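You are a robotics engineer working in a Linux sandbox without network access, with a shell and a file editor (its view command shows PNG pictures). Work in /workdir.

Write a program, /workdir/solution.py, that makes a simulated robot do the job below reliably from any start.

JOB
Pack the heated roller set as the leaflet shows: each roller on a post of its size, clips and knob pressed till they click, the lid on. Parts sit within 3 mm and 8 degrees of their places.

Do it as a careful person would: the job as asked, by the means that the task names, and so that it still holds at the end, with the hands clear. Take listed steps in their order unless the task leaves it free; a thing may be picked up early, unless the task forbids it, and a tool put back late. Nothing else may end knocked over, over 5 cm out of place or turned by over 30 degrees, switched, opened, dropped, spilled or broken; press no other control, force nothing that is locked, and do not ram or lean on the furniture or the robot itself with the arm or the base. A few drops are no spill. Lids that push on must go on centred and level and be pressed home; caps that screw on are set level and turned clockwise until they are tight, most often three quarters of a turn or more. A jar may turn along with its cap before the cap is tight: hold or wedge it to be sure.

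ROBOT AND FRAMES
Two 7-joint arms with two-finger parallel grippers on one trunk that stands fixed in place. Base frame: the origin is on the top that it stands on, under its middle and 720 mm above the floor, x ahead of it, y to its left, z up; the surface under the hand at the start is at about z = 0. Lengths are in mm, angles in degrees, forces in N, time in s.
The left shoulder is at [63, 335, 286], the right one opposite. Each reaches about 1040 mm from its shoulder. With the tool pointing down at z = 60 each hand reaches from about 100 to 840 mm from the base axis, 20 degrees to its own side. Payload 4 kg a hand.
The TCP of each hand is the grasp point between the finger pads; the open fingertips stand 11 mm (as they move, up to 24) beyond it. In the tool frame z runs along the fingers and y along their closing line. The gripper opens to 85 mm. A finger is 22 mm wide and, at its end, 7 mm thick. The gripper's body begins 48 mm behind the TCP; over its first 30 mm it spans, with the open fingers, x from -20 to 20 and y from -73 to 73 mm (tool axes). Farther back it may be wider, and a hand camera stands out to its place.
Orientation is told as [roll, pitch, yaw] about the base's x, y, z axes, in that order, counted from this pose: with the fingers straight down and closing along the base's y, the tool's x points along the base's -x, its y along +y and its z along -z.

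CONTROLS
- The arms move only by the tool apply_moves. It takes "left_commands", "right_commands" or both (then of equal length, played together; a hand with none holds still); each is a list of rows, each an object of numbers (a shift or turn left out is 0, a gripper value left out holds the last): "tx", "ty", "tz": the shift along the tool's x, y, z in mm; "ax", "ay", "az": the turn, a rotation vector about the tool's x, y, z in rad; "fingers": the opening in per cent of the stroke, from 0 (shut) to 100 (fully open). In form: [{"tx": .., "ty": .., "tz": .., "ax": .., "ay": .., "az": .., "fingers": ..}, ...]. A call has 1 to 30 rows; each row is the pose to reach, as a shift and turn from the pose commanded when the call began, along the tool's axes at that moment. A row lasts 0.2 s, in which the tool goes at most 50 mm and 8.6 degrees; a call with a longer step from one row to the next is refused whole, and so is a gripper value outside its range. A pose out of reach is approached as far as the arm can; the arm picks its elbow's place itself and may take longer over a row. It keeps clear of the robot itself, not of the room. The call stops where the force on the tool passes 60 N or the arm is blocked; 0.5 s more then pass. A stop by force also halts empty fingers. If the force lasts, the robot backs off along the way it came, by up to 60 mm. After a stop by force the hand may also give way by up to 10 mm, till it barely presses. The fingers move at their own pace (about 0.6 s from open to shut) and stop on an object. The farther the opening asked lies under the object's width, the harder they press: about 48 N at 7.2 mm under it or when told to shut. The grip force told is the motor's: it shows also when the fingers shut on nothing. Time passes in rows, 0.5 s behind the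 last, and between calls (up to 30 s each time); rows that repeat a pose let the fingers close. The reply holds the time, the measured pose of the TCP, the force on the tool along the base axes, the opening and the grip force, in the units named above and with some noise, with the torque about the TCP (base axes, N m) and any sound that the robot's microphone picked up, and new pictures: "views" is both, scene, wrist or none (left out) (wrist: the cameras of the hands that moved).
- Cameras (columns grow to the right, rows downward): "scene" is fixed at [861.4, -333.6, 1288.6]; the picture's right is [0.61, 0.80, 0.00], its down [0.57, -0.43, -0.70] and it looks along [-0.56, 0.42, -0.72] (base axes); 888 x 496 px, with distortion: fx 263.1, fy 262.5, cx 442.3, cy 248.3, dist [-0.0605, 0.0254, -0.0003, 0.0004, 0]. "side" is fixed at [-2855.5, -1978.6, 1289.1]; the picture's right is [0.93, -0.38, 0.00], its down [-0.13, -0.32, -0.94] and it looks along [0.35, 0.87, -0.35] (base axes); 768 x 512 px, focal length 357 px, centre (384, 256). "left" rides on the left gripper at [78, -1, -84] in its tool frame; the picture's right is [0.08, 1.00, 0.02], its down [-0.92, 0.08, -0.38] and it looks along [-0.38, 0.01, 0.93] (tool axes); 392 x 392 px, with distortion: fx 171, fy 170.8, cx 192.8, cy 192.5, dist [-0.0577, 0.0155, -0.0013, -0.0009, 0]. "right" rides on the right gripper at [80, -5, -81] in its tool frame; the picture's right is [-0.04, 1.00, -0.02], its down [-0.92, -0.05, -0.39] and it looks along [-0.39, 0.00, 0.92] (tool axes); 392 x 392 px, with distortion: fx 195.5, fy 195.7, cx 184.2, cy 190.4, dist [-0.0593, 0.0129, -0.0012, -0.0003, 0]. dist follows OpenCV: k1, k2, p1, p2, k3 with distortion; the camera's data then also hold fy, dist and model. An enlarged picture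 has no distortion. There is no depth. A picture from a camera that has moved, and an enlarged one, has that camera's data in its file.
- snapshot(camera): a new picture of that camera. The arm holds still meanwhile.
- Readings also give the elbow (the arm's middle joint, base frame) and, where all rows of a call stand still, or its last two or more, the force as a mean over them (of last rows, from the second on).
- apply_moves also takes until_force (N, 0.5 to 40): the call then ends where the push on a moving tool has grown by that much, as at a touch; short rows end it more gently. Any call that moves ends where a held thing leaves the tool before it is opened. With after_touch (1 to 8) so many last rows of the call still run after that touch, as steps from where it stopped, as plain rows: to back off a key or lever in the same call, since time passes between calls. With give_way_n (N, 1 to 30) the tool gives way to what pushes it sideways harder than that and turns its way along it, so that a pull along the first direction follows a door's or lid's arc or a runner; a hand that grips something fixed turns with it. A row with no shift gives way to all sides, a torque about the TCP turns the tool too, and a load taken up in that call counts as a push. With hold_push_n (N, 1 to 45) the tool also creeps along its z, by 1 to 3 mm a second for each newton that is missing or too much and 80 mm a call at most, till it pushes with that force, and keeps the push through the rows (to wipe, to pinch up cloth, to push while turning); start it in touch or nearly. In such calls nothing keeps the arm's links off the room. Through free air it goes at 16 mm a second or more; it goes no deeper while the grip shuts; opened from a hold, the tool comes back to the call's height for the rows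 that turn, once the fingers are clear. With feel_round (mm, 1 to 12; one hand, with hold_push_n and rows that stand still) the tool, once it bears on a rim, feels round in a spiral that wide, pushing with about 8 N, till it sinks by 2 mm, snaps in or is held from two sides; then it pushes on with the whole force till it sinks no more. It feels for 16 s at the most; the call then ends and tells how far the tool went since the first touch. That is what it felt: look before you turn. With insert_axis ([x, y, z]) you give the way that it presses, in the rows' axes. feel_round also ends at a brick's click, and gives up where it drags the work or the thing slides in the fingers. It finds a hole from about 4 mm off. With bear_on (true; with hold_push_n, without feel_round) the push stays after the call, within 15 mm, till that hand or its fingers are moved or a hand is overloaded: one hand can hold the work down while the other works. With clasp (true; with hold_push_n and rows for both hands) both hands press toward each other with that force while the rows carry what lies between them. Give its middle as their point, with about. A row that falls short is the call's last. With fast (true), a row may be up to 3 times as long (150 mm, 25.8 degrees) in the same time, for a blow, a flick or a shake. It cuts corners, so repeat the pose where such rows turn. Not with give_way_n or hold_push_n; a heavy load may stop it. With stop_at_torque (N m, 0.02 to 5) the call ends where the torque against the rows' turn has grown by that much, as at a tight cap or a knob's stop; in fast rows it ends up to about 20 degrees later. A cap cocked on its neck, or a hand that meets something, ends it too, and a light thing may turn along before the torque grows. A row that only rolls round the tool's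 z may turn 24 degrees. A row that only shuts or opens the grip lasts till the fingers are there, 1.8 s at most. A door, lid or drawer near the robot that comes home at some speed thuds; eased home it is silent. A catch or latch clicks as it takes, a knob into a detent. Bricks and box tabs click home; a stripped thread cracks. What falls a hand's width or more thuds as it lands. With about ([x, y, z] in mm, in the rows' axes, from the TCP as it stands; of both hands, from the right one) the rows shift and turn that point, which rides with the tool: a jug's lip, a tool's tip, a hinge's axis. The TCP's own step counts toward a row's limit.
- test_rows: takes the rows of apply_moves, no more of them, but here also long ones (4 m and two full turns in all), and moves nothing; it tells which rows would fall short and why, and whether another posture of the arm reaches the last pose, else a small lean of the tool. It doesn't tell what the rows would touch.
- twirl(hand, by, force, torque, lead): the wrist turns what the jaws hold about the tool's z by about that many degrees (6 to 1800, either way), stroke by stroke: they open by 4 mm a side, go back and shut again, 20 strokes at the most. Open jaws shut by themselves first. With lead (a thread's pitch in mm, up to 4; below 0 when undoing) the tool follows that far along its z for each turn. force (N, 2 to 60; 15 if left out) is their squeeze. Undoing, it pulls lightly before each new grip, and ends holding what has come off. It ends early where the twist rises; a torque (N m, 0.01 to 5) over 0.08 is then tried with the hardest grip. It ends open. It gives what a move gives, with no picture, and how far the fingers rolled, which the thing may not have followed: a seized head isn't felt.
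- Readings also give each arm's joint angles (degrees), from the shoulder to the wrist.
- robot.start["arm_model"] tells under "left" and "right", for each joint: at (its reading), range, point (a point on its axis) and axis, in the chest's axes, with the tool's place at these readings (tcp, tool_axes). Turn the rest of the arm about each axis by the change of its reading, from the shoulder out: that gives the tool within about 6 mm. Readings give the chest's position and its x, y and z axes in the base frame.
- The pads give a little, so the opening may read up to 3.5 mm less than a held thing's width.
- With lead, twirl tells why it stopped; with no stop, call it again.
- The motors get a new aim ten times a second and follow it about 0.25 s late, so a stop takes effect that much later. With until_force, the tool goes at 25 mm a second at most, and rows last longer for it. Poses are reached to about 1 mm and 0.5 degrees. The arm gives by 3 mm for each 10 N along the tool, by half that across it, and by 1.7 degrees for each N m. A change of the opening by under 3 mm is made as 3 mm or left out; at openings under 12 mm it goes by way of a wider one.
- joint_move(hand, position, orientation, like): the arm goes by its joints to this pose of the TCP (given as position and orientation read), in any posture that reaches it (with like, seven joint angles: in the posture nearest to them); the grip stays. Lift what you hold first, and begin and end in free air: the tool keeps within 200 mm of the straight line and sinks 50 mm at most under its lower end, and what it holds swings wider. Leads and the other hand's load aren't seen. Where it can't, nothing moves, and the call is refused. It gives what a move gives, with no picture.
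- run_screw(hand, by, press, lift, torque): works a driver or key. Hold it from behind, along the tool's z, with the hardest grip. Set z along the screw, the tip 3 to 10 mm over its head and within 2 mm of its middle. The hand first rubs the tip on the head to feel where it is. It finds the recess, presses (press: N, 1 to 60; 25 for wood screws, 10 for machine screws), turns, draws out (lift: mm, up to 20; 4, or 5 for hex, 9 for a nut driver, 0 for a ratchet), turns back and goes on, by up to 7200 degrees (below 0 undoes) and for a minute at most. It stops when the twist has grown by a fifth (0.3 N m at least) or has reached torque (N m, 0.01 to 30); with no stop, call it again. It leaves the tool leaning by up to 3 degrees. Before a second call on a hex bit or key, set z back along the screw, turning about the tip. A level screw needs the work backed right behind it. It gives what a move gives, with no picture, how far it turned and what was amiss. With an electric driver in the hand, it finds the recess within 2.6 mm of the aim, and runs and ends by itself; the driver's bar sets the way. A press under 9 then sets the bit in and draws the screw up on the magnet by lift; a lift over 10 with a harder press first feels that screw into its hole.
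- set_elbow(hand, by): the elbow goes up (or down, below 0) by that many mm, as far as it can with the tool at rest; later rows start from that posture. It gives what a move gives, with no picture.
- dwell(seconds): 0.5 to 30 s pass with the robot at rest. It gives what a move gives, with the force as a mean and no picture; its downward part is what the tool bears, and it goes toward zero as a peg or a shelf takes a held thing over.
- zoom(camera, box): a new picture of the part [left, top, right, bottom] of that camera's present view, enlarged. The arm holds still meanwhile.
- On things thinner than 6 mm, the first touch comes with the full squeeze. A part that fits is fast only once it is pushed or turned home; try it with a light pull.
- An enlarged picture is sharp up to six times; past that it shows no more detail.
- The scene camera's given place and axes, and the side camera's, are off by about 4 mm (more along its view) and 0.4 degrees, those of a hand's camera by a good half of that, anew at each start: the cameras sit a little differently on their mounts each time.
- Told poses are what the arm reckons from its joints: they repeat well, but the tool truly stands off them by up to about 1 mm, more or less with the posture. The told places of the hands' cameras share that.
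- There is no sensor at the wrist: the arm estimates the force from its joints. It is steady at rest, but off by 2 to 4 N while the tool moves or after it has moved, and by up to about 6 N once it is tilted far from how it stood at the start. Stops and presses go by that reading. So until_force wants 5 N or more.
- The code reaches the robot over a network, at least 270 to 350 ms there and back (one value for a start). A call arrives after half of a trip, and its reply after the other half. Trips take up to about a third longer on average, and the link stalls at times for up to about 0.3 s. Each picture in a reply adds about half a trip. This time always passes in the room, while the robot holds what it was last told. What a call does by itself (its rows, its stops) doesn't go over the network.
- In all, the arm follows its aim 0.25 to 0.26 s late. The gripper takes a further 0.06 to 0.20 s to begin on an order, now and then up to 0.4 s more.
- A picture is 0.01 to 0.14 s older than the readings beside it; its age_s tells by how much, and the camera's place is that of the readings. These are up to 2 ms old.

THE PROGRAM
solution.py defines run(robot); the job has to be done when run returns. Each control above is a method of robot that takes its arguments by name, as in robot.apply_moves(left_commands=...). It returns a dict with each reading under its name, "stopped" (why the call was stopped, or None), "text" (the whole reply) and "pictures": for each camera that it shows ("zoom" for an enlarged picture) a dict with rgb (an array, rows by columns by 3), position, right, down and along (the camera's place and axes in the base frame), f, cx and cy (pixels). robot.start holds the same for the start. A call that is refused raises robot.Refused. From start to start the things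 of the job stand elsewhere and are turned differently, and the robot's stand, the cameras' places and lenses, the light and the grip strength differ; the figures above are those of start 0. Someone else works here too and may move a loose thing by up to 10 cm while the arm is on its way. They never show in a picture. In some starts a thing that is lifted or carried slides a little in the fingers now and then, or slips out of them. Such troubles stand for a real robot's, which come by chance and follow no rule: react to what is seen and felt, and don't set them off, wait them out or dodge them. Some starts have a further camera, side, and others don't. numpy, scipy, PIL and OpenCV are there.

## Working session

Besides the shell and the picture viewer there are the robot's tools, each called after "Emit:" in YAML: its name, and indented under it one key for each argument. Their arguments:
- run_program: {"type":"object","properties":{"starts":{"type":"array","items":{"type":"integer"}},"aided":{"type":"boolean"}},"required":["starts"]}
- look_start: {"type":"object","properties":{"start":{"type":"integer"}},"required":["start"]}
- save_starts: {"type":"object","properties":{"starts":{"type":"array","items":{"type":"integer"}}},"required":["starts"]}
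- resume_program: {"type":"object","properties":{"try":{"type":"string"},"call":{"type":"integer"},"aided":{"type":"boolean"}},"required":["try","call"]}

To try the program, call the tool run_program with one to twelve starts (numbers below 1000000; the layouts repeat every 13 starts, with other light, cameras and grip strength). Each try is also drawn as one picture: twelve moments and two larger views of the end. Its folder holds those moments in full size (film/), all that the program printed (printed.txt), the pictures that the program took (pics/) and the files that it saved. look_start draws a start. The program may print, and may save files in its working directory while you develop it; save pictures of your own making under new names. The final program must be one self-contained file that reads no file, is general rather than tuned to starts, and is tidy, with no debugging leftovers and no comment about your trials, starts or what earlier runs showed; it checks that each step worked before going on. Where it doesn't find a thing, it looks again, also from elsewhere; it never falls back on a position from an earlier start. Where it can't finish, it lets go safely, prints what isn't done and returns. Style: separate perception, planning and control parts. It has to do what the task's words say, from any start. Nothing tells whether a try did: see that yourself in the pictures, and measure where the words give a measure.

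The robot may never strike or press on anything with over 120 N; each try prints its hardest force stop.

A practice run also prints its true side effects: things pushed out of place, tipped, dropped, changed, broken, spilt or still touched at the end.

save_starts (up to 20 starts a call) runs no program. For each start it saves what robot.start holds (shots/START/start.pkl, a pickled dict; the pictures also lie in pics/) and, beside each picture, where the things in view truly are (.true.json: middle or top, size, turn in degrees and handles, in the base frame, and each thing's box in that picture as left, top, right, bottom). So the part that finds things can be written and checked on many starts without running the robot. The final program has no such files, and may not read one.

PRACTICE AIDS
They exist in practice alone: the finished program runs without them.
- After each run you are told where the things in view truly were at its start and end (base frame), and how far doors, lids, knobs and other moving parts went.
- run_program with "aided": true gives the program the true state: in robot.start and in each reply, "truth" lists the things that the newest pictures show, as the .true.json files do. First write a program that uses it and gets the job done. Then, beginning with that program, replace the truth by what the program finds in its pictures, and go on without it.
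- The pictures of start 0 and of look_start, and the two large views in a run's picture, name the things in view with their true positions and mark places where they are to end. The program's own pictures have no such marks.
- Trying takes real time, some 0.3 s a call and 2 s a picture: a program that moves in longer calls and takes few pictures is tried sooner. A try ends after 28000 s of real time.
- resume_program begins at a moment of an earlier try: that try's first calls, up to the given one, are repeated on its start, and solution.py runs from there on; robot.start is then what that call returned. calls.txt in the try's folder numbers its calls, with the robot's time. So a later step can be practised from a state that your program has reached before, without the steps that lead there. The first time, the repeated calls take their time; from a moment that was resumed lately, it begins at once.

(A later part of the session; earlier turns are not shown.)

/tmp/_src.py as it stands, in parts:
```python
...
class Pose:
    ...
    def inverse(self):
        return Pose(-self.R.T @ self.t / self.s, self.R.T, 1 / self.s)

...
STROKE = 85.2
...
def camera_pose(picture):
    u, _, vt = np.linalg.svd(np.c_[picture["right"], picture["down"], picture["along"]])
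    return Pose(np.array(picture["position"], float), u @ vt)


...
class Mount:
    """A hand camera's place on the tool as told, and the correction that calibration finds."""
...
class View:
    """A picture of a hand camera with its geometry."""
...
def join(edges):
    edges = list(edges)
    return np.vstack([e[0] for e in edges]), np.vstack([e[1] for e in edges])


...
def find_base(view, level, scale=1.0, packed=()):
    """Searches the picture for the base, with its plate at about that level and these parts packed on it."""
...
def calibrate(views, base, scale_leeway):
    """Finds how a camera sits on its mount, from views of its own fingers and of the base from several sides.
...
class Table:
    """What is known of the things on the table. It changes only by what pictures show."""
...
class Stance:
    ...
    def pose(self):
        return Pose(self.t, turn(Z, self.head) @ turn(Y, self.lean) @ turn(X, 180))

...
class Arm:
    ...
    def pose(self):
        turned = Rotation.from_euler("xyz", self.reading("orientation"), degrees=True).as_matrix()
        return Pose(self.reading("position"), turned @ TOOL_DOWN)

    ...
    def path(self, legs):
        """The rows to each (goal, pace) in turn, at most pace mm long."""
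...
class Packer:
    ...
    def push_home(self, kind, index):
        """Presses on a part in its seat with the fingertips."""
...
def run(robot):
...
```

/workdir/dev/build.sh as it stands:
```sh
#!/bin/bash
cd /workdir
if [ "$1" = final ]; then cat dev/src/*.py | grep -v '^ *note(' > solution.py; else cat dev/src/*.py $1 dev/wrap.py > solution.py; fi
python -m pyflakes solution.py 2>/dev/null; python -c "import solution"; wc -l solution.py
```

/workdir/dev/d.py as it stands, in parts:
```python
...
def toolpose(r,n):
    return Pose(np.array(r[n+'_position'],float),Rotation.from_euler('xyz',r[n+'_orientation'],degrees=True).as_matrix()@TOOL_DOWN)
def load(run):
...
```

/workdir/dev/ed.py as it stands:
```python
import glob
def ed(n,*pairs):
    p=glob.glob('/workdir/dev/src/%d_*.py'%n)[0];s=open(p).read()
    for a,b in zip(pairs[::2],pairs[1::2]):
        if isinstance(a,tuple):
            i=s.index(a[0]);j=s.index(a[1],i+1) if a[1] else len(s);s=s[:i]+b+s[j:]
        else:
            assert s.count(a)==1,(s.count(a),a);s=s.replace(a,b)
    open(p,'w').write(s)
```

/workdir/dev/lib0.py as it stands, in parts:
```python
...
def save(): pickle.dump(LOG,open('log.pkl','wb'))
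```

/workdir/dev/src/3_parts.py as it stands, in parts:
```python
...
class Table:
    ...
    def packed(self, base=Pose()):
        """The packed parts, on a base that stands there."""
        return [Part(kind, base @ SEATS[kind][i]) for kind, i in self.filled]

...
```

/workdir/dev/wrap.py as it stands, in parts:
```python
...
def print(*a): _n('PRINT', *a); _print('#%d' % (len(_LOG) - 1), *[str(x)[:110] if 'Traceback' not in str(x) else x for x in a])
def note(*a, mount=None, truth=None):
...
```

View /tmp/m.png

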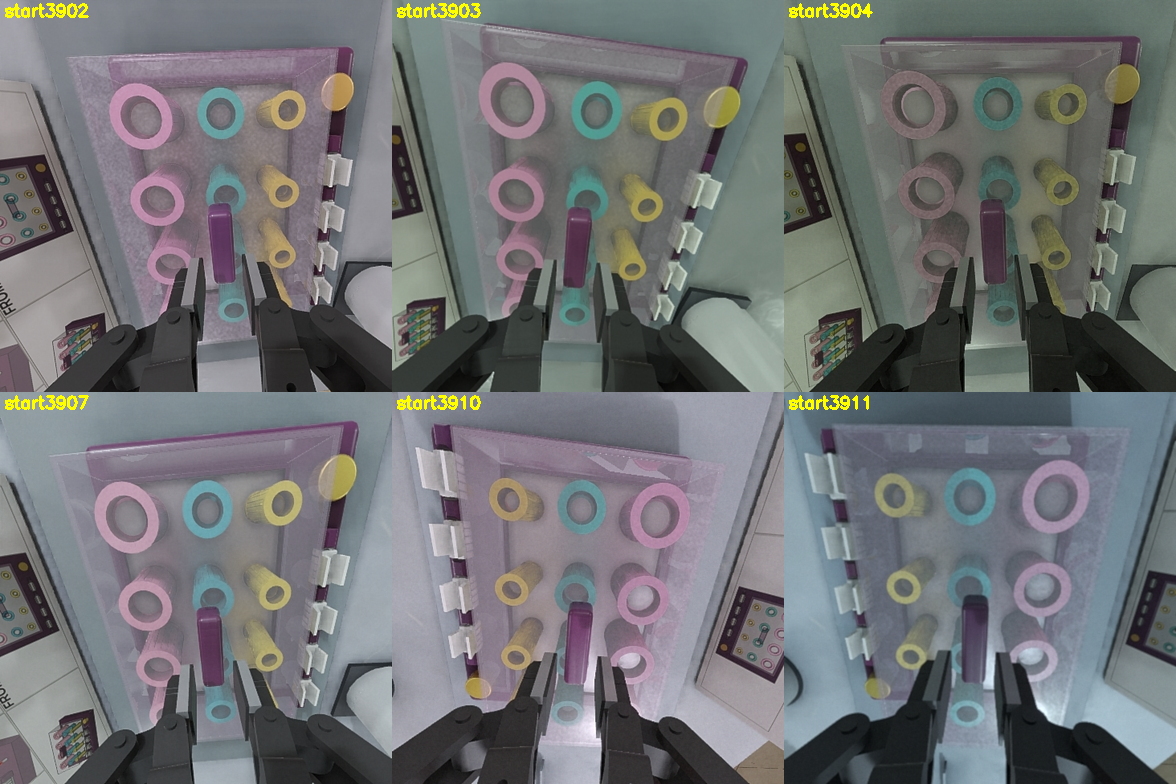

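```bash
cd /workdir/dev; PYTHONPATH=. python - <<'E'
from ed import ed
ed(6,'''        snapping = [(kind, index) for kind, index in self.table.filled if kind.snaps]
        for kind, index in reversed(snapping):
            if self.clicks < len(snapping):
                self.push_home(kind, index)
''','''        for kind, index in reversed(self.table.filled):
            if kind.snaps and self.missing_clicks:
                self.push_home(kind, index)
''','''    def blocks(self, *without):
''','''    @property
    def missing_clicks(self):
        return max(0, sum(kind.snaps for kind, _ in self.table.filled) - self.clicks)

    def blocks(self, *without):
''','''    print("Not packed: " + ", ".join(left) if left else "The set is packed.")''',
'''    if left:
        print("Not packed: " + ", ".join(left))
    if packer.missing_clicks:
        print(f"Not heard to click, though in place: {packer.missing_clicks} of the clips and the knob")
    if not left and not packer.missing_clicks:
        print(f"The set is packed; {packer.clicks} clicks were heard.")''')
E
./build.sh final; sed -n '1,54p;80,306p' src/3_parts.py | grep -v '^ *note('
```

```text
2128 solution.py


# ---- the parts ----

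SURVEY_RADIUS = 280     # how far from under the camera parts are looked for
CRISP = 0.03            # the least crispness of a clip in a picture
TOLERANCE = 3.0         # how far from its place a packed part may sit


def contour_probes(view, kind, pose):
    """Points within a part's silhouette, with weights that add up to 1, and just outside it, to -0.5."""
    n = 40
    points, ways = outline(view, [pose(p) for p in kind.pieces], n)
    outward = max(1.5, 1.3 * view.mm_per_pixel(pose.t)) * unit(np.cross(ways, points - view.camera.t))
    if kind.bore and pose.tilt < 45:
        inner = pose(lathe([((kind.bore + kind.half[0]) / 2, kind.top)], n))
    else:
        inner = 0.55 * points + 0.45 * pose.t
    rings = {0.65: points - outward, 0.35: inner, -0.5: points + 1.3 * outward}
    return np.vstack(list(rings.values())), np.concatenate([np.full(len(r), w / len(r)) for w, r in rings.items()])


def colour_share(view, part):
    """How much of what is in view of the part has its colour."""
    points, weights = contour_probes(view, part.kind, part.pose)
    points = points[(weights > 0) & ~view.lookup(view.hand_cover(), points, True).astype(bool)]
    image = view.likeness(part.kind.colour, view.mm_per_pixel(part.pose.t))
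    return float(view.lookup(image, points).sum() / max(len(points), 20))


def fit_part(views, part, leeway, slack, masks=None, axes=np.eye(3)):
    """Draws a part that is placed to within slack onto its edges outside the masks. Gives it with the share that agree."""
    hidden = {view: view.hand_cover() | (masks[i] if masks else False) for i, view in enumerate(views)}
    widest = max(2.0, slack / views[-1].mm_per_pixel(part.pose.t))
    pose, quality = fit_pose(views, lambda view, at: unhidden(view, part_edges(view, part.kind, at), hidden[view]),
                             part.pose, leeway, np.geomspace(widest, max(1.5, widest / 6), 4), 0.4, axes)
    return Part(part.kind, pose), quality


def merit_of(view, image, part, quality):
    """How well a fitted part matches the picture's edges and the image of its colour; 0 if too badly."""
    kind = part.kind
    points, weights = contour_probes(view, kind, part.pose)
    score = view.lookup(image, points) @ weights
    if quality < 0.45 or score < 0.3 or score + quality < (1.05 if kind.bore else 1.25):
        return 0.0
    if kind is CLIP and view.crispness(view.mm_per_pixel(part.pose.t))[view.cover(part.pieces)].mean() < CRISP:
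        return 0.0
    merit = score + 2 * quality + 0.25 * part.upright
    if kind.bore and part.upright:
        merit += agreement(view, circle_edge(part.pose(kind.top * Z), part.pose.s * kind.bore), 1.5) - 0.4
    return merit


def solid_likeness(view, colour, coarseness):
    """In the shade only the edges of a clip's wings look white; this fills in what lies between them."""
    image = view.likeness(colour, coarseness)
    if colour != CLIP.colour:
        return image
    crisp = image * (cv2.dilate(view.crispness(coarseness), np.ones((3, 3))) > CRISP)
    return np.maximum(image, 0.8 * cv2.morphologyEx(crisp, cv2.MORPH_CLOSE, np.ones((int(14 / coarseness) | 1,) * 2)))


def find_parts(view, colour, level, scale, hidden):
    """The parts of this colour that rest on that level, outside the hidden pixels; the surest first."""
    kinds = [kind for kind in LEAFLET_ORDER if kind.colour == colour]
    coarseness = view.mm_per_pixel(view.on_level(view.size / 2, level)[0])
    image = solid_likeness(view, colour, coarseness) * ~hidden
    least, found = 130 / coarseness ** 2, []
    waiting = [pixels for pixels in blobs(image > 0.5, least) if len(pixels) < (25 if CLIP in kinds else 150) * least]
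    for pixels in islice(waiting, 16):
        merit, part = match_blob(view, image, pixels, kinds, level, scale)
        if part:
            found.append((merit, part))
            image = image * ~view.cover(part.pieces, 1)
            remains = np.zeros(image.shape, bool)
            remains[pixels[:, 1], pixels[:, 0]] = True
            waiting += blobs(remains & (image > 0.5), 2 * least)
    return best_first(found)


def outside_work_area(view, layout, far_edge=LEAFLET_X):
    """The pixels that show the hand, the robot's stand, the leaflet or what lies beyond the mat."""
    pixels = lattice(np.arange(2, view.size[1], 4), np.arange(2, view.size[0], 4))[:, 1::-1]
    ground = view.on_level(pixels, table_level(layout))
    x, y, _ = layout.inverse(ground).T
    outside = (ground[:, 0] < STAND_REACH) | (x > np.where(y > LEAFLET_Y[0], far_edge, 260)) | (abs(y + 100) > 600)
    outside |= np.linalg.norm((ground - view.camera.t)[:, :2], axis=1) > 1.25 * SURVEY_RADIUS
    outside = outside.reshape(view.size[1] // 4, -1).astype(np.uint8)
    return (cv2.resize(outside, tuple(view.size), interpolation=cv2.INTER_NEAREST) > 0) | view.hand_cover()


def base_cover(view, base):
    body = lattice(BODY_X, BODY_Y, (-BODY_HEIGHT, 0))
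    rail = lattice((RAIL_X - 7, RAIL_X + 7), RAIL_Y, (0, BLOCK_HEIGHT))
    return view.cover([base(body), base(rail)] + post_pieces(base), 2)


def shiny_pieces(base):
    """The bare metal that shows once the rollers are on: the posts' tops, the rail and the pin."""
    tops = [post[post[:, 2] > post[:, 2].mean()] for post in post_pieces(base)]
    return tops + [base(lattice((RAIL_X - 1, RAIL_X + 1), RAIL_Y, (RAIL_HEIGHT,))), base(lathe(PIN_PROFILE) + PIN)]


def edge_search(view, kind, poses, shifts, blur):
    """For each pose, the shift that lays most of the part's edges on the picture's; the best first."""
    smooth = cv2.GaussianBlur(view.rgb, (0, 0), blur)
    slopes = np.stack(np.gradient(smooth, axis=(1, 0)), -1) * blur
    slopes = np.take_along_axis(slopes, np.linalg.norm(slopes, axis=3).argmax(2)[..., None, None], 2)[:, :, 0]
    hidden = view.hand_cover()
    slopes *= ~hidden[..., None] / (np.linalg.norm(slopes, axis=2, keepdims=True) + 4)
    found = []
    for pose in poses:
        points, ways = part_edges(view, kind, pose)
        along = unit(view.project(points + 0.1 * ways) - view.project(points))
        at = np.clip(np.rint(view.project(points + shifts[:, None])), 0, view.size - 1).astype(int)
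        met = slopes[at[..., 1], at[..., 0]]
        scores = (abs(met[..., 0] * along[:, 1] - met[..., 1] * along[:, 0]) - abs((met * along).sum(2))).mean(1)
        found.append((scores.max(), pose.shifted(shifts[scores.argmax()])))
    return best_first(found)


def find_held(view, part):
    """The part in the fingers, which may have slid or turned along the pads, and how well it fits."""
    axes, coarseness = view.tool.R, view.mm_per_pixel(part.pose.t)

    def fit(pose, looseness):
        leeway = (0.2 * looseness * coarseness, 0.3, 0.3 * looseness * coarseness, 0.2, 0.7 * looseness * coarseness, 0.3)
        return fit_part([view], Part(part.kind, pose), leeway, 1.0, axes=axes)

    def merit(found):
        change = part.pose.inverse @ found[0].pose
        return found[1] - min(0.15, 0.02 * (np.linalg.norm(change.t) + np.linalg.norm(change.rotation)))
    best = fit(part.pose, 1)
    for reach, step, freely in ((9, 0.5, False), (4, 0.6, True), (15, 1.3, True)):     # straight down is likeliest
        if best[1] > 0.78:
            break
        poses = [replace(part.pose, R=turn(axes[:, 1], a) @ part.pose.R) for a in steps(2 * reach * freely, 2.5 * step)]
        shifts = lattice(steps(reach * freely, step), (0,), steps(reach, step) + reach / 3)
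        shifts = shifts @ axes.T if freely else -shifts
        guesses = edge_search(view, part.kind, poses, shifts, max(1.0, 0.4 * step / coarseness))
        best = max([best] + [fit(guess, 8 if freely else 1) for guess in guesses[:3]], key=merit)
    return best


# ---- parts that have fallen, and may lie anywhere and any way ----

def telltale_pixels(view, kind, coarseness, hidden, likeness=View.likeness):
    """The pixels of the kind's colour. The lid veils what it lies on, so only its handle is fully purple."""
    coloured = view.likeness("purple") > 0.8 if kind is LID else likeness(view, kind.colour, coarseness) > 0.5
    thinnest = int(max(2, (6 if kind is LID else 0.12 * kind.radius) / coarseness)) | 1
    return cv2.morphologyEx((coloured & ~hidden).astype(np.uint8), cv2.MORPH_OPEN, np.ones((thinnest, thinnest)))


def outlined_pixels(view, coarseness, hidden):
    """The pixels amid edges that nothing known explains. On the plate, which is as grey as a clip, only these show it."""
    def disc(width):
        return cv2.getStructuringElement(cv2.MORPH_ELLIPSE, (int(width / coarseness) | 1,) * 2)
    plain = ((view.likeness("purple") < 0.5) & ~hidden).astype(np.uint8)
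    edges = cv2.erode(plain, np.ones((9, 9))) * (view.crispness() > 0.02)
    return cv2.morphologyEx(cv2.morphologyEx(edges, cv2.MORPH_CLOSE, disc(12)) * plain, cv2.MORPH_OPEN, disc(4))


def patch_near(view, kind, place, signs):
    """The mask of those patches of the signs that a part at about this place can account for."""
    coarseness = view.mm_per_pixel(place)
    patches = [(pixels[:, 1], pixels[:, 0]) for pixels in blobs(signs, 0.08 * (kind.radius / coarseness) ** 2)
               if np.linalg.norm(pixels.mean(0) - view.project(place)) * coarseness < kind.radius + 8
               and np.ptp(pixels, axis=0).max() * coarseness < 2.8 * kind.radius]
    crispness, weights = view.crispness(coarseness), np.zeros(signs.shape)
    for patch in patches:
        weights[patch] = crispness[patch].mean() if kind is CLIP else 1.0
    return weights > 0.4 * weights.max()


def triangulate(views, masks):
    """The point nearest to the rays through the masks' middles."""
    rays = [unit(view.on_level(np.argwhere(mask).mean(0)[::-1], 0)[0] - view.camera.t) for view, mask in zip(views, masks)]
    across = [np.eye(3) - np.outer(ray, ray) for ray in rays]
    return np.linalg.solve(sum(across), sum(a @ view.camera.t for a, view in zip(across, views)))


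def overlap_with(views, masks, kind, others):
    """A function that tells how well a part at a pose covers the masks, where the others may hide some of it."""
    shrink, corners = 4, np.vstack(kind.pieces)
    cuts = np.cumsum([len(piece) for piece in kind.pieces])[:-1]
    patches = [mask[::shrink, ::shrink] for mask in masks]
    bare = []       # how much it counts against a pose that it covers a pixel outside the mask
    for view, mask in zip(views, masks):
        cost = 2.0 - 1.65 * view.likeness("grey") if kind is CLIP else 1.0      # white is grey in the shade
        bare.append((~mask * np.where(view.cover(others) | view.hand_cover(), 0.15, cost))[::shrink, ::shrink])

    def overlap(pose):
        shared = whole = 0.0
        for view, patch, cost in zip(views, patches, bare):
            drawn = np.zeros(patch.shape, np.uint8)
            for piece in np.split(np.rint(view.project(pose(corners)) * 8 / shrink).astype(np.int32), cuts):
                cv2.fillConvexPoly(drawn, cv2.convexHull(piece), 1, shift=3)
            shared += drawn[patch].sum()
            whole += patch.sum() + (drawn * cost).sum()
        return shared / whole
    return overlap


def right_way_up(views, part):
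    """Settles what the outline of a round part leaves open: which of its ends is its top."""
    pose = part.pose
    if part.kind.bore:
        wrong = pose.tilt > 90
    elif part.kind is KNOB:     # its socket is underneath
        view = max(views, key=lambda view: abs(unit(pose.inverse(view.camera.t))[2]))
        facing = np.sign(pose.inverse(view.camera.t)[2])
        middle, ring = (np.median(view.lookup(view.tints()[0], pose(lathe([(r, facing * KNOB.top)])))) for r in (1.5, 7))
        wrong = (ring - middle > 0.15) == (facing > 0)
    else:
        wrong = False
    return Part(part.kind, replace(pose, R=pose.R @ OVERTURNED)) if wrong else part


def fit_stray(views, signs, kind, place, scale, others):
    """The part at about this place in any attitude, from the signs of it in several views; None if they show none."""
    for _ in range(2):
        masks = [patch_near(view, kind, place, mask) for view, mask in zip(views, signs)]
        areas = [mask.sum() * view.mm_per_pixel(place) ** 2 for view, mask in zip(views, masks)]
        seen = [i for i, area in enumerate(areas) if area > 0.5 * np.median(areas)]
        if len(seen) < 2:
            return None
        place = triangulate([views[i] for i in seen], [masks[i] for i in seen])
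    views, masks = [views[i] for i in seen], [masks[i] for i in seen]
    overlap = overlap_with(views, masks, kind, others)
    attitudes = [turn(Z, yaw) @ turn(Y, tilt) @ turn(Z, spin)
                 for tilt in range(0, 1 if kind is LID else 181 if kind is CLIP else 91, 30)
                 for yaw in range(0, 360, 30 if tilt % 180 else 360) for spin in range(0, 180, 30 if kind.jaws else 180)]
    strides = np.vstack([np.zeros(6), np.diag([4.0, 4, 4, 14, 14, 14])])
    in_front = [view.cover(others, 1) & ~mask for view, mask in zip(views, grown(masks))]

    def onto_masks(guess):
        step = minimize(lambda d: -overlap(guess.nudged(d, np.eye(3))), np.zeros(6), method="Nelder-Mead",
                        options={"initial_simplex": strides, "maxfev": 130}).x
        return guess.nudged(step, np.eye(3))

    def onto_edges(guess):
        part = Part(kind, guess)
        for slack in (3.0, 2.5, 1.5):
            part, quality = fit_part(views, part, slack * np.repeat((0.7, 2.5), 3), slack, in_front)
        return overlap(part.pose) + 0.7 * quality, part
    guesses = sorted((Pose(place, R, scale) for R in attitudes), key=overlap)[-(14 if kind is CLIP else 5):]
    fits, pivot = [onto_edges(onto_masks(guess)) for guess in guesses], Pose(place)
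    if max(merit for merit, _ in fits) < 0.75:
        return None
    for part in best_first(fits)[:3 if kind is CLIP else 1]:       # out of false optima
        fits += [onto_edges(onto_masks(pivot @ Pose(R=turn(part.pose.R @ axis, a)) @ pivot.inverse @ part.pose))
                 for axis in (X, Y, 2 * Y) for a in (-18, 18)]
    if kind is CLIP:        # its outline tells little about a turn in its own plane
        pose = best_first(fits)[0].pose
        fits += [onto_edges(pose @ Pose(R=turn(X, a) @ turn(Y, b))) for a in range(0, 360, 20) for b in (-7, 7)]
    merit, part = max(fits, key=lambda entry: entry[0])
    return right_way_up(views, part) if merit > 1.0 else None


def grown(masks):
    return [cv2.dilate(mask.astype(np.uint8), np.ones((9, 9))) > 0 for mask in masks]


# ---- packed parts, and all that is known ----

def fits_seat(part, seat):
    """Whether the part is centred on the seat, with no corner standing high."""
    high = (part.footprint[:, 2] - seat(part.kind.foot * Z)[2]).max()
    return apart(part.pose, seat) < TOLERANCE and high < TOLERANCE


def is_seated(view, kind, seat):
    """Whether the picture shows a part of this kind in that seat."""
    part, quality = fit_part([view], Part(kind, seat), (0.5, 0.5, 3) + (0.5 * (kind is LID),) * 3, 2.5)
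    return quality > (0.45 if colour_share(view, part) > 0.3 else 0.8) and fits_seat(part, seat)
```

```bash
cd /workdir; dev/build.sh final; md5sum solution.py; grep -c "note(\|_LOG\|truth\|open(" solution.py; tail -20 solution.py
```

```text
2128 solution.py
d3c6eecd2210d3498690ea48d71f7bda  solution.py
0
                return self.travel(self.arm.rest, STROKE)


def run(robot):
    packer = Packer(robot)
    try:
        packer.get_ready()
    except packer.troubles as trouble:
        print(f"Nothing is packed: {trouble}")
        return
    while packer.table.free_seats() and packer.advance():
        pass
    packer.withdraw()
    left = [kind.name for kind, _ in packer.table.free_seats()]
    if left:
        print("Not packed: " + ", ".join(left))
    if packer.missing_clicks:
        print(f"Not heard to click, though in place: {packer.missing_clicks} of the clips and the knob")
    if not left and not packer.missing_clicks:
        print(f"The set is packed; {packer.clicks} clicks were heard.")
```

Emit:
run_program:
  starts: [3900,3901,3905,3906,3908,3909,3912]

```text
start 3900: the program ran to its end; ended at 738 s after 381 calls; force stops 0; side effects: none; picture: runs/039_start3900/film.png
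truly, at the start (base frame, mm): jumbo heated roller middle [293.0, 458.0, 42.0], turned -1.0 degrees; jumbo heated roller middle [378.0, 351.0, 42.0], turned -56.0 degrees; jumbo heated roller middle [445.0, 449.0, 42.0], turned 146.0 degrees; jumbo heated roller middle [497.0, 455.0, 42.0], turned 138.0 degrees; large heated roller middle [292.0, 330.0, 42.0], turned -56.0 degrees; large heated roller middle [390.0, 462.0, 42.0], turned 126.0 degrees; large heated roller middle [443.0, 354.0, 42.0], turned 177.0 degrees; large heated roller middle [513.0, 354.0, 42.0], turned -34.0 degrees; small heated roller middle [306.0, 379.0, 42.0], turned -162.0 degrees; small heated roller middle [360.0, 390.0, 42.0], turned -93.0 degrees; small heated roller middle [410.0, 393.0, 42.0], turned -174.0 degrees; small heated roller middle [483.0, 403.0, 42.0], turned 43.0 degrees; roller set lid middle [472.0, -248.0, 57.0], turned 92.0 degrees; butterfly clip middle [349.0, -153.0, 34.0], turned 93.0 degrees; butterfly clip middle [350.0, -203.0, 34.0], turned -88.0 degrees; butterfly clip middle [352.0, -253.0, 34.0], turned -88.0 degrees
truly, at the end (base frame, mm): jumbo heated roller middle [426.0, 80.0, 78.0], turned -1.0 degrees; jumbo heated roller middle [421.0, 248.0, 78.0], turned -26.0 degrees; jumbo heated roller middle [424.0, 136.0, 78.0], turned 117.0 degrees; jumbo heated roller middle [422.0, 192.0, 78.0], turned 147.0 degrees; large heated roller middle [371.0, 246.0, 78.0], turned -56.0 degrees; large heated roller middle [376.0, 79.0, 78.0], turned 125.0 degrees; large heated roller middle [374.0, 135.0, 78.0], turned 177.0 degrees; large heated roller middle [373.0, 191.0, 78.0], turned 16.0 degrees; small heated roller middle [329.0, 189.0, 78.0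], turned -159.0 degrees; small heated roller middle [327.0, 245.0, 78.0], turned -93.0 degrees; small heated roller middle [330.0, 133.0, 78.0], turned -174.0 degrees; small heated roller middle [333.0, 77.0, 78.0], turned 42.0 degrees; roller set lid middle [379.0, 163.0, 93.0], turned 92.0 degrees; butterfly clip middle [277.0, 124.0, 70.0], turned 92.0 degrees; butterfly clip middle [275.0, 168.0, 70.0], turned -88.0 degrees; butterfly clip middle [274.0, 212.0, 70.0], turned -88.0 degrees
The set is packed; 5 clicks were heard.

start 3901: the program ran to its end; ended at 857 s after 425 calls; force stops 0; side effects: none; picture: runs/039_start3901/film.png
truly, at the start (base frame, mm): jumbo heated roller middle [238.0, 438.0, 37.0], turned 168.0 degrees; jumbo heated roller middle [286.0, 331.0, 37.0], turned 121.0 degrees; jumbo heated roller middle [366.0, 429.0, 37.0], turned 161.0 degrees; jumbo heated roller middle [426.0, 436.0, 37.0], turned -50.0 degrees; large heated roller middle [235.0, 339.0, 37.0], turned -76.0 degrees; large heated roller middle [306.0, 440.0, 37.0], turned -121.0 degrees; large heated roller middle [356.0, 317.0, 37.0], turned -107.0 degrees; large heated roller middle [400.0, 331.0, 37.0], turned 155.0 degrees; small heated roller middle [247.0, 386.0, 37.0], turned -8.0 degrees; small heated roller middle [317.0, 384.0, 37.0], turned -74.0 degrees; small heated roller middle [381.0, 388.0, 37.0], turned -84.0 degrees; small heated roller middle [432.0, 384.0, 37.0], turned 53.0 degrees; roller set lid middle [372.0, -250.0, 52.0], turned 90.0 degrees; butterfly clip middle [255.0, -153.0, 28.0], turned -90.0 degrees; butterfly clip middle [255.0, -202.0, 28.0], turned -90.0 degrees; butterfly clip middle [255.0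, -250.0, 28.0], turned -90.0 degrees
truly, at the end (base frame, mm): jumbo heated roller middle [340.0, 237.0, 73.0], turned 88.0 degrees; jumbo heated roller middle [340.0, 181.0, 73.0], turned 81.0 degrees; jumbo heated roller middle [341.0, 69.0, 73.0], turned -179.0 degrees; jumbo heated roller middle [340.0, 125.0, 73.0], turned -40.0 degrees; large heated roller middle [290.0, 237.0, 73.0], turned -97.0 degrees; large heated roller middle [291.0, 69.0, 73.0], turned -120.0 degrees; large heated roller middle [291.0, 181.0, 73.0], turned -128.0 degrees; large heated roller middle [291.0, 125.0, 73.0], turned 156.0 degrees; small heated roller middle [247.0, 181.0, 73.0], turned -9.0 degrees; small heated roller middle [247.0, 68.0, 73.0], turned -73.0 degrees; small heated roller middle [247.0, 124.0, 73.0], turned -84.0 degrees; small heated roller middle [246.0, 237.0, 73.0], turned 113.0 degrees; roller set lid middle [296.0, 153.0, 88.0], turned 90.0 degrees; butterfly clip middle [192.0, 251.0, 65.0], turned -90.0 degrees; butterfly clip middle [192.0, 162.0, 65.0], turned -90.0 degrees; butterfly clip middle [192.0, 206.0, 65.0], turned -90.0 degrees
Setback with the jumbo roller: the jumbo roller has moved
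The set is packed; 5 clicks were heard.

start 3905: the program ran to its end; ended at 1057 s after 525 calls; force stops 0; side effects: none; picture: runs/039_start3905/film.png
truly, at the start (base frame, mm): jumbo heated roller middle [270.0, 441.0, 40.0], turned 107.0 degrees; jumbo heated roller middle [361.0, 341.0, 40.0], turned -16.0 degrees; jumbo heated roller middle [393.0, 451.0, 40.0], turned 137.0 degrees; jumbo heated roller middle [463.0, 443.0, 40.0], turned 134.0 degrees; large heated roller middle [286.0, 351.0, 40.0], turned -176.0 degrees; large heated roller middle [344.0, 452.0, 40.0], turned 122.0 degrees; large heated roller middle [433.0, 343.0, 40.0], turned -22.0 degrees; large heated roller middle [487.0, 333.0, 40.0], turned -173.0 degrees; small heated roller middle [311.0, 394.0, 40.0], turned 34.0 degrees; small heated roller middle [376.0, 391.0, 40.0], turned -136.0 degrees; small heated roller middle [422.0, 389.0, 40.0], turned 153.0 degrees; small heated roller middle [459.0, 391.0, 40.0], turned -87.0 degrees; roller set lid middle [477.0, -221.0, 56.0], turned 94.0 degrees; butterfly clip middle [356.0, -135.0, 31.0], turned 94.0 degrees; butterfly clip middle [359.0, -183.0, 31.0], turned 93.0 degrees; butterfly clip middle [340.0, -226.0, 27.0], turned 90.0 degrees
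truly, at the end (base frame, mm): jumbo heated roller middle [417.0, 201.0, 76.0], turned 81.0 degrees; jumbo heated roller middle [421.0, 144.0, 76.0], turned -52.0 degrees; jumbo heated roller middle [426.0, 88.0, 76.0], turned 137.0 degrees; jumbo heated roller middle [412.0, 256.0, 76.0], turned -179.0 degrees; large heated roller middle [367.0, 196.0, 76.0], turned -176.0 degrees; large heated roller middle [363.0, 252.0, 76.0], turned 22.0 degrees; large heated roller middle [371.0, 140.0, 76.0], turned -6.0 degrees; large heated roller middle [375.0, 85.0, 76.0], turned -158.0 degrees; small heated roller middle [326.0, 137.0, 76.0], turned 20.0 degrees; small heated roller middle [332.0, 81.0, 76.0], turned -138.0 degrees; small heated roller middle [322.0, 193.0, 76.0], turned 158.0 degrees; small heated roller middle [319.0, 249.0, 76.0], turned -22.0 degrees; roller set lid middle [374.0, 168.0, 92.0], turned 94.0 degrees; butterfly clip middle [267.0, 214.0, 69.0], turned 94.0 degrees; butterfly clip middle [274.0, 126.0, 69.0], turned 95.0 degrees; butterfly clip middle [270.0, 170.0, 69.0], turned 94.0 degrees
Setback with the jumbo roller: stopped in row 7 (left hand): the held thing left the tool; the commanded pose is now the measured one
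Setback with the large roller: stopped in row 11 (left hand): the held thing left the tool; the commanded pose is now the measured one
The set is packed; 5 clicks were heard.

start 3906: the program ran to its end; ended at 2104 s after 1025 calls; force stops 0; side effects: none; picture: runs/039_start3906/film.png
truly, at the start (base frame, mm): jumbo heated roller middle [257.0, 428.0, 36.0], turned 161.0 degrees; jumbo heated roller middle [315.0, 327.0, 36.0], turned 3.0 degrees; jumbo heated roller middle [354.0, 433.0, 36.0], turned -140.0 degrees; jumbo heated roller middle [415.0, 426.0, 36.0], turned 108.0 degrees; large heated roller middle [234.0, 312.0, 36.0], turned 159.0 degrees; large heated roller middle [310.0, 421.0, 36.0], turned -128.0 degrees; large heated roller middle [370.0, 323.0, 36.0], turned -59.0 degrees; large heated roller middle [413.0, 323.0, 36.0], turned -136.0 degrees; small heated roller middle [236.0, 360.0, 36.0], turned 51.0 degrees; small heated roller middle [290.0, 368.0, 36.0], turned 88.0 degrees; small heated roller middle [348.0, 364.0, 36.0], turned 125.0 degrees; small heated roller middle [420.0, 366.0, 36.0], turned 137.0 degrees; roller set lid middle [370.0, -249.0, 51.0], turned 90.0 degrees; butterfly clip middle [240.0, -145.0, 22.0], turned 85.0 degrees; butterfly clip middle [256.0, -200.0, 27.0], turned -90.0 degrees; butterfly clip middle [237.0, -238.0, 22.0], turned -86.0 degrees
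truly, at the end (base frame, mm): jumbo heated roller middle [344.0, 175.0, 72.0], turned 117.0 degrees; jumbo heated roller middle [344.0, 63.0, 72.0], turned 4.0 degrees; jumbo heated roller middle [471.0, 216.0, 33.0], turned -30.0 degrees; jumbo heated roller middle [345.0, 119.0, 72.0], turned 82.0 degrees; large heated roller middle [234.0, 312.0, 36.0], turned 159.0 degrees; large heated roller middle [310.0, 421.0, 36.0], turned -128.0 degrees; large heated roller middle [370.0, 323.0, 36.0], turned -59.0 degrees; large heated roller middle [413.0, 323.0, 36.0], turned -136.0 degrees; small heated roller middle [236.0, 360.0, 36.0], turned 51.0 degrees; small heated roller middle [290.0, 368.0, 36.0], turned 88.0 degrees; small heated roller middle [348.0, 364.0, 36.0], turned 125.0 degrees; small heated roller middle [420.0, 366.0, 36.0], turned 137.0 degrees; roller set lid middle [370.0, -249.0, 51.0], turned 90.0 degrees; butterfly clip middle [240.0, -145.0, 22.0], turned 85.0 degrees; butterfly clip middle [256.0, -200.0, 27.0], turned -90.0 degrees; butterfly clip middle [237.0, -238.0, 22.0], turned -86.0 degrees
Setback with the jumbo roller: stopped in row 17 (left hand): the held thing left the tool; the commanded pose is now the measured one
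Setback with the jumbo roller: no loose jumbo roller is to be seen
Setback with the jumbo roller: no loose jumbo roller is to be seen
Setback with the jumbo roller: no loose jumbo roller is to be seen
Setback with the jumbo roller: no loose jumbo roller is to be seen
Setback with the jumbo roller: no loose jumbo roller is to be seen
Setback with the jumbo roller: no loose jumbo roller is to be seen
Setback with the jumbo roller: no loose jumbo roller is to be seen
Setback with the jumbo roller: no loose jumbo roller is to be seen
Setback with the jumbo roller: no loose jumbo roller is to be seen
Setback with the jumbo roller: no loose jumbo roller is to be seen
Setback with the jumbo roller: no loose jumbo roller is to be seen
Setback with the jumbo roller: no loose jumbo roller is to be seen
Setback with the jumbo roller: no loose jumbo roller is to be seen
Setback with the jumbo roller: no loose jumbo roller is to be seen
Setback with the jumbo roller: no loose jumbo roller is to be seen
Setback with the jumbo roller: no loose jumbo roller is to be seen
Setback with the jumbo roller: no loose jumbo roller is to be seen
Not packed: jumbo roller, large roller, large roller, large roller, large roller, small roller, small roller, small roller, small roller, clip, clip, clip, clip, knob, lid

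start 3908: the program ran to its end; ended at 754 s after 394 calls; force stops 0; side effects: none; picture: runs/039_start3908/film.png
truly, at the start (base frame, mm): jumbo heated roller middle [239.0, 468.0, 33.0], turned -47.0 degrees; jumbo heated roller middle [328.0, 373.0, 33.0], turned 123.0 degrees; jumbo heated roller middle [369.0, 496.0, 33.0], turned -26.0 degrees; jumbo heated roller middle [430.0, 499.0, 33.0], turned -11.0 degrees; large heated roller middle [259.0, 367.0, 33.0], turned -126.0 degrees; large heated roller middle [311.0, 481.0, 33.0], turned -39.0 degrees; large heated roller middle [374.0, 400.0, 33.0], turned -119.0 degrees; large heated roller middle [470.0, 380.0, 33.0], turned -123.0 degrees; small heated roller middle [281.0, 414.0, 33.0], turned 17.0 degrees; small heated roller middle [311.0, 438.0, 33.0], turned -87.0 degrees; small heated roller middle [371.0, 443.0, 33.0], turned 46.0 degrees; small heated roller middle [427.0, 444.0, 33.0], turned -71.0 degrees; roller set lid middle [490.0, -176.0, 48.0], turned 98.0 degrees; butterfly clip middle [349.0, -102.0, 19.0], turned 112.0 degrees; butterfly clip middle [361.0, -148.0, 19.0], turned 98.0 degrees; butterfly clip middle [376.0, -192.0, 24.0], turned -82.0 degrees
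truly, at the end (base frame, mm): jumbo heated roller middle [393.0, 297.0, 69.0], turned -78.0 degrees; jumbo heated roller middle [417.0, 130.0, 69.0], turned 122.0 degrees; jumbo heated roller middle [400.0, 241.0, 69.0], turned -37.0 degrees; jumbo heated roller middle [409.0, 186.0, 69.0], turned -41.0 degrees; large heated roller middle [343.0, 290.0, 69.0], turned -124.0 degrees; large heated roller middle [359.0, 179.0, 69.0], turned 6.0 degrees; large heated roller middle [351.0, 234.0, 69.0], turned -77.0 degrees; large heated roller middle [367.0, 123.0, 69.0], turned -93.0 degrees; small heated roller middle [300.0, 283.0, 69.0], turned 20.0 degrees; small heated roller middle [308.0, 228.0, 69.0], turned -87.0 degrees; small heated roller middle [323.0, 117.0, 69.0], turned 46.0 degrees; small heated roller middle [316.0, 172.0, 69.0], turned -68.0 degrees; roller set lid middle [360.0, 207.0, 84.0], turned 98.0 degrees; butterfly clip middle [244.0, 290.0, 61.0], turned 98.0 degrees; butterfly clip middle [250.0, 246.0, 61.0], turned 98.0 degrees; butterfly clip middle [257.0, 202.0, 61.0], turned -82.0 degrees
The set is packed; 5 clicks were heard.

start 3909: the program ran to its end; ended at 790 s after 396 calls; force stops 0; side effects: none; picture: runs/039_start3909/film.png
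truly, at the start (base frame, mm): jumbo heated roller middle [350.0, 384.0, 35.0], turned -68.0 degrees; jumbo heated roller middle [386.0, 295.0, 35.0], turned -62.0 degrees; jumbo heated roller middle [454.0, 389.0, 35.0], turned -138.0 degrees; jumbo heated roller middle [505.0, 397.0, 35.0], turned -150.0 degrees; large heated roller middle [327.0, 308.0, 35.0], turned 98.0 degrees; large heated roller middle [398.0, 383.0, 35.0], turned 40.0 degrees; large heated roller middle [441.0, 285.0, 35.0], turned 128.0 degrees; large heated roller middle [530.0, 285.0, 35.0], turned -49.0 degrees; small heated roller middle [359.0, 343.0, 35.0], turned 77.0 degrees; small heated roller middle [415.0, 337.0, 35.0], turned 49.0 degrees; small heated roller middle [459.0, 347.0, 35.0], turned -178.0 degrees; small heated roller middle [504.0, 343.0, 35.0], turned -161.0 degrees; roller set lid middle [442.0, -264.0, 51.0], turned 87.0 degrees; butterfly clip middle [323.0, -164.0, 22.0], turned 75.0 degrees; butterfly clip middle [314.0, -213.0, 22.0], turned 99.0 degrees; butterfly clip middle [331.0, -258.0, 26.0], turned 86.0 degrees
truly, at the end (base frame, mm): jumbo heated roller middle [437.0, 151.0, 71.0], turned 3.0 degrees; jumbo heated roller middle [434.0, 95.0, 71.0], turned -32.0 degrees; jumbo heated roller middle [440.0, 207.0, 71.0], turned -68.0 degrees; jumbo heated roller middle [431.0, 39.0, 71.0], turned -150.0 degrees; large heated roller middle [383.0, 41.0, 71.0], turned 98.0 degrees; large heated roller middle [384.0, 97.0, 71.0], turned 51.0 degrees; large heated roller middle [390.0, 210.0, 71.0], turned 88.0 degrees; large heated roller middle [388.0, 154.0, 71.0], turned -78.0 degrees; small heated roller middle [338.0, 44.0, 71.0], turned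 76.0 degrees; small heated roller middle [346.0, 211.0, 71.0], turned 50.0 degrees; small heated roller middle [341.0, 100.0, 71.0], turned -177.0 degrees; small heated roller middle [343.0, 156.0, 71.0], turned -160.0 degrees; roller set lid middle [391.0, 125.0, 87.0], turned 87.0 degrees; butterfly clip middle [291.0, 184.0, 64.0], turned 87.0 degrees; butterfly clip middle [289.0, 140.0, 64.0], turned -92.0 degrees; butterfly clip middle [286.0, 95.0, 64.0], turned 87.0 degrees
Setback with the clip: the clip has moved
The set is packed; 5 clicks were heard.

start 3912: the program ran to its end; ended at 783 s after 409 calls; force stops 0; side effects: none; picture: runs/039_start3912/film.png
truly, at the start (base frame, mm): jumbo heated roller middle [235.0, 397.0, 37.0], turned -154.0 degrees; jumbo heated roller middle [310.0, 304.0, 37.0], turned 3.0 degrees; jumbo heated roller middle [365.0, 396.0, 37.0], turned -64.0 degrees; jumbo heated roller middle [417.0, 412.0, 37.0], turned -125.0 degrees; large heated roller middle [262.0, 318.0, 37.0], turned -162.0 degrees; large heated roller middle [302.0, 402.0, 37.0], turned -95.0 degrees; large heated roller middle [363.0, 304.0, 37.0], turned -150.0 degrees; large heated roller middle [440.0, 303.0, 37.0], turned -14.0 degrees; small heated roller middle [263.0, 361.0, 37.0], turned -71.0 degrees; small heated roller middle [315.0, 345.0, 37.0], turned 12.0 degrees; small heated roller middle [376.0, 344.0, 37.0], turned -165.0 degrees; small heated roller middle [413.0, 361.0, 37.0], turned 99.0 degrees; roller set lid middle [364.0, -265.0, 52.0], turned 88.0 degrees; butterfly clip middle [239.0, -156.0, 23.0], turned 78.0 degrees; butterfly clip middle [241.0, -203.0, 23.0], turned 94.0 degrees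; butterfly clip middle [261.0, -268.0, 23.0], turned 93.0 degrees
truly, at the end (base frame, mm): jumbo heated roller middle [352.0, 214.0, 73.0], turned -104.0 degrees; jumbo heated roller middle [349.0, 158.0, 73.0], turned 84.0 degrees; jumbo heated roller middle [346.0, 46.0, 73.0], turned -54.0 degrees; jumbo heated roller middle [347.0, 102.0, 73.0], turned -126.0 degrees; large heated roller middle [302.0, 216.0, 73.0], turned -112.0 degrees; large heated roller middle [296.0, 48.0, 73.0], turned -100.0 degrees; large heated roller middle [298.0, 104.0, 73.0], turned 180.0 degrees; large heated roller middle [299.0, 160.0, 73.0], turned 24.0 degrees; small heated roller middle [258.0, 218.0, 73.0], turned -68.0 degrees; small heated roller middle [253.0, 106.0, 73.0], turned 12.0 degrees; small heated roller middle [255.0, 162.0, 73.0], turned -163.0 degrees; small heated roller middle [252.0, 49.0, 73.0], turned 100.0 degrees; roller set lid middle [303.0, 132.0, 88.0], turned 88.0 degrees; butterfly clip middle [204.0, 233.0, 65.0], turned 88.0 degrees; butterfly clip middle [202.0, 189.0, 65.0], turned 88.0 degrees; butterfly clip middle [201.0, 145.0, 65.0], turned 88.0 degrees
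The set is packed; 5 clicks were heard.
```

```bash
cd /workdir/runs/039_start3906; cp ../../solution.py ../../dev/solution_039.py; ls pics/*.png | sed -n 1,70p | sed 's/pics\///;s/.png//' | tr '\n' ' '; cat ../../dev/d.py; python - <<'E'
from PIL import Image
import glob,json,numpy as np
fs=sorted(glob.glob('pics/*left.png'),key=lambda f:int(f[5:].split('_')[0]))
fs=fs[-5:]
im=Image.new('RGB',(392*4,392))
for i,f in enumerate(fs[:4]):
    im.paste(Image.open(f),(392*i,0));print(f,np.round(json.load(open(f[:-3]+'json'))['position']))
im.save('/tmp/m.png')
E
```

```text
000_left 000_right 000_scene 000_side 007_right 010_zoom 012_zoom 015_zoom 017_right 022_left 025_zoom 027_zoom 030_zoom 033_left 035_left 038_zoom 040_zoom 047_zoom 048_zoom 050_zoom 055_zoom 058_left 060_zoom 063_zoom 069_zoom 070_zoom 073_zoom 078_zoom 080_left 083_zoom 085_zoom 093_left 096_left 098_zoom 1000_left 1002_zoom 1004_zoom 1006_zoom 1008_zoom 100_zoom 1010_zoom 1014_right 1019_left 1022_left 1024_zoom 1026_zoom 1028_zoom 1030_zoom 1032_zoom 1036_right 1038_right 103_zoom 1043_left 1045_left 1047_zoom 1049_zoom 1051_zoom 1053_zoom 1055_zoom 1057_zoom 1059_zoom 105_zoom 1061_zoom 1063_left 1065_zoom 1067_zoom 1070_zoom 1072_zoom 1074_zoom 1078_right import pickle,glob,sys,os,time,json
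src=''.join(open(f).read() for f in sorted(glob.glob('/workdir/dev/src/*.py')))
open('/tmp/_src.py','w').write(src)
exec(compile(src,'/tmp/_src.py','exec'))
note=lambda *a,**k:print(*[round(float(x),3) if isinstance(x,(float,np.floating)) else x for x in a])
np.set_printoptions(precision=2, suppress=True, linewidth=200)
def toolpose(r,n):
    return Pose(np.array(r[n+'_position'],float),Rotation.from_euler('xyz',r[n+'_orientation'],degrees=True).as_matrix()@TOOL_DOWN)
def load(run):
    L=pickle.load(open(glob.glob('/workdir/runs/%s/log.pkl'%run)[0],'rb'))
    st=L[0][2]
    for n,kw,r in L[1:3]:
        if n=='snapshot': st['pictures'].setdefault(kw['camera'],r['pictures'][kw['camera']])
    M={n:Mount(toolpose(st,n).inverse@camera_pose(st['pictures'][n])) for n in('left','right')}
    V={};last=st
    for n,(t,R) in L[0][1].items(): M[n].fix=Pose(t,R)
    for i,(n,kw,r) in enumerate(L):
        if n=='mount': M[kw['name']].fix=Pose(kw['t'],kw['R']);continue
        if 'left_finger_gap' in r: last=r
        if n in('snapshot','zoom') and 'pictures' in r:
            p=dict(list(r['pictures'].values())[0]);p['rgb']=cv2.imdecode(p['rgb'],1)
            v=View(p,M[kw['camera']],last[kw['camera']+'_finger_gap']);v.name=kw['camera'];v.kind=n;v.last=last;v.box=kw.get('box');V[i]=v
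    return L,V,M
def draw(v,edges=(),k=2,reach=None,texts=()):
    im=cv2.resize(v.rgb.astype(np.uint8)[...,::-1],None,fx=k,fy=k,interpolation=cv2.INTER_CUBIC)
    cols=[(0,0,255),(0,255,0),(255,0,0),(0,255,255)]
    for j,e in enumerate(edges):
        for p in v.project(e[0]):
            cv2.circle(im,tuple(np.rint(((np.clip(p,-999,999)+.5)*k-.5)*8).astype(int).tolist()),6,cols[j%4],-1,cv2.LINE_AA,3)
    im=im[::-1,::-1].copy()
    for j,t in enumerate(texts): cv2.putText(im,t,(3,12+13*j),0,0.42,(0,0,0),3);cv2.putText(im,t,(3,12+13*j),0,0.42,(0,255,255),1)
    return im
def sheet(ims,cols,out='/tmp/m.png',scale=1):
    H=max(i.shape[0] for i in ims);W=max(i.shape[1] for i in ims)
    M=np.zeros(((len(ims)+cols-1)//cols*H,cols*W,3),np.uint8)
    for k,i in enumerate(ims): M[k//cols*H:k//cols*H+i.shape[0],k%cols*W:k%cols*W+i.shape[1]]=i
    cv2.imwrite(out,M if scale==1 else cv2.resize(M,None,fx=scale,fy=scale,interpolation=cv2.INTER_AREA))
rv=lambda R:Rotation.from_matrix(R).as_rotvec(degrees=True)
pics/1043_left.png [381. 148. 353.]
pics/1045_left.png [414. 220. 253.]
pics/1063_left.png [401. 337. 332.]
pics/1082_left.png [401.  86. 331.]
```

View /tmp/m.png

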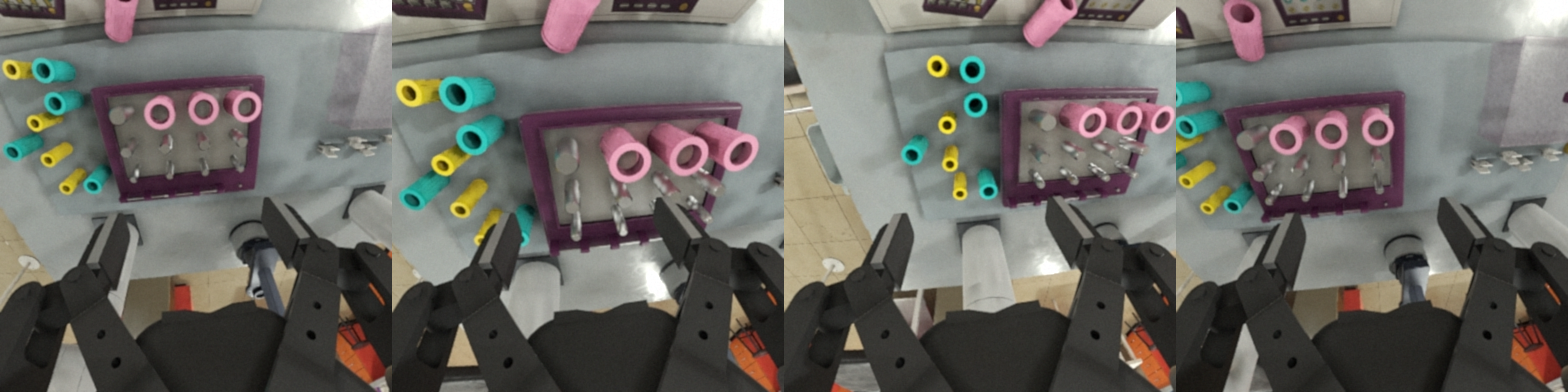

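```bash
cd /workdir/dev; cat > raw.py <<'E'
# views of a final-build run, from its pics folder
exec(open('/workdir/dev/d.py').read())
def raw(run,start=None):
    d='/workdir/runs/%s/pics/'%run;V={};M={}
    def pic(f):
        p=json.load(open(f[:-3]+'json'));p['rgb']=cv2.imread(f)[...,::-1];return p
    fs=sorted(glob.glob(d+'*.png'),key=lambda f:int(os.path.basename(f).split('_')[0]))
    st=pickle.load(open('/workdir/shots/%s/start.pkl'%run.split('start')[1],'rb'))
    M={n:Mount(toolpose(st,n).inverse@camera_pose(st['pictures'][n])) for n in('left','right')}
    P={}
    for f in fs:
        i,n=os.path.basename(f)[:-4].split('_');i=int(i)
        if i==0: continue
        if n!='zoom': name=n
        P[i]=(name,n,pic(f))
    for name in('right','left'):
        vs=[View(p,M[name],STROKE) for i,(nm,n,p) in P.items() if nm==name and i<45][:4]
        M[name].fix,base,q=calibrate(vs,find_base(vs[0],36),0)
    for i,(name,n,p) in P.items():
        V[i]=View(p,M[name],STROKE);V[i].name=name;V[i].kind=n
    return Table(base),V
def show(parts): return [(p.kind.name[:2],p.pose.t.round().tolist(),round(p.pose.tilt)) for p in parts]
E
cat ../runs/039_start3906/pics/1047_zoom.json | head -c 600
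```

```text
{"position": [470.5, 217.9, 233.1], "right": [-0.0691, -0.993, 0.0964], "down": [-0.8619, 0.1081, 0.4954], "along": [-0.5024, -0.0489, -0.8633], "f": 472.4, "cx": 253.6, "cy": 456.3, "age_s": 0.043}
```

Emit:
save_starts:
  starts: [3906]

```text
shots/3906: start.pkl, pics/000_scene.true.json, pics/000_right.true.json, pics/000_left.true.json, pics/000_side.true.json
```

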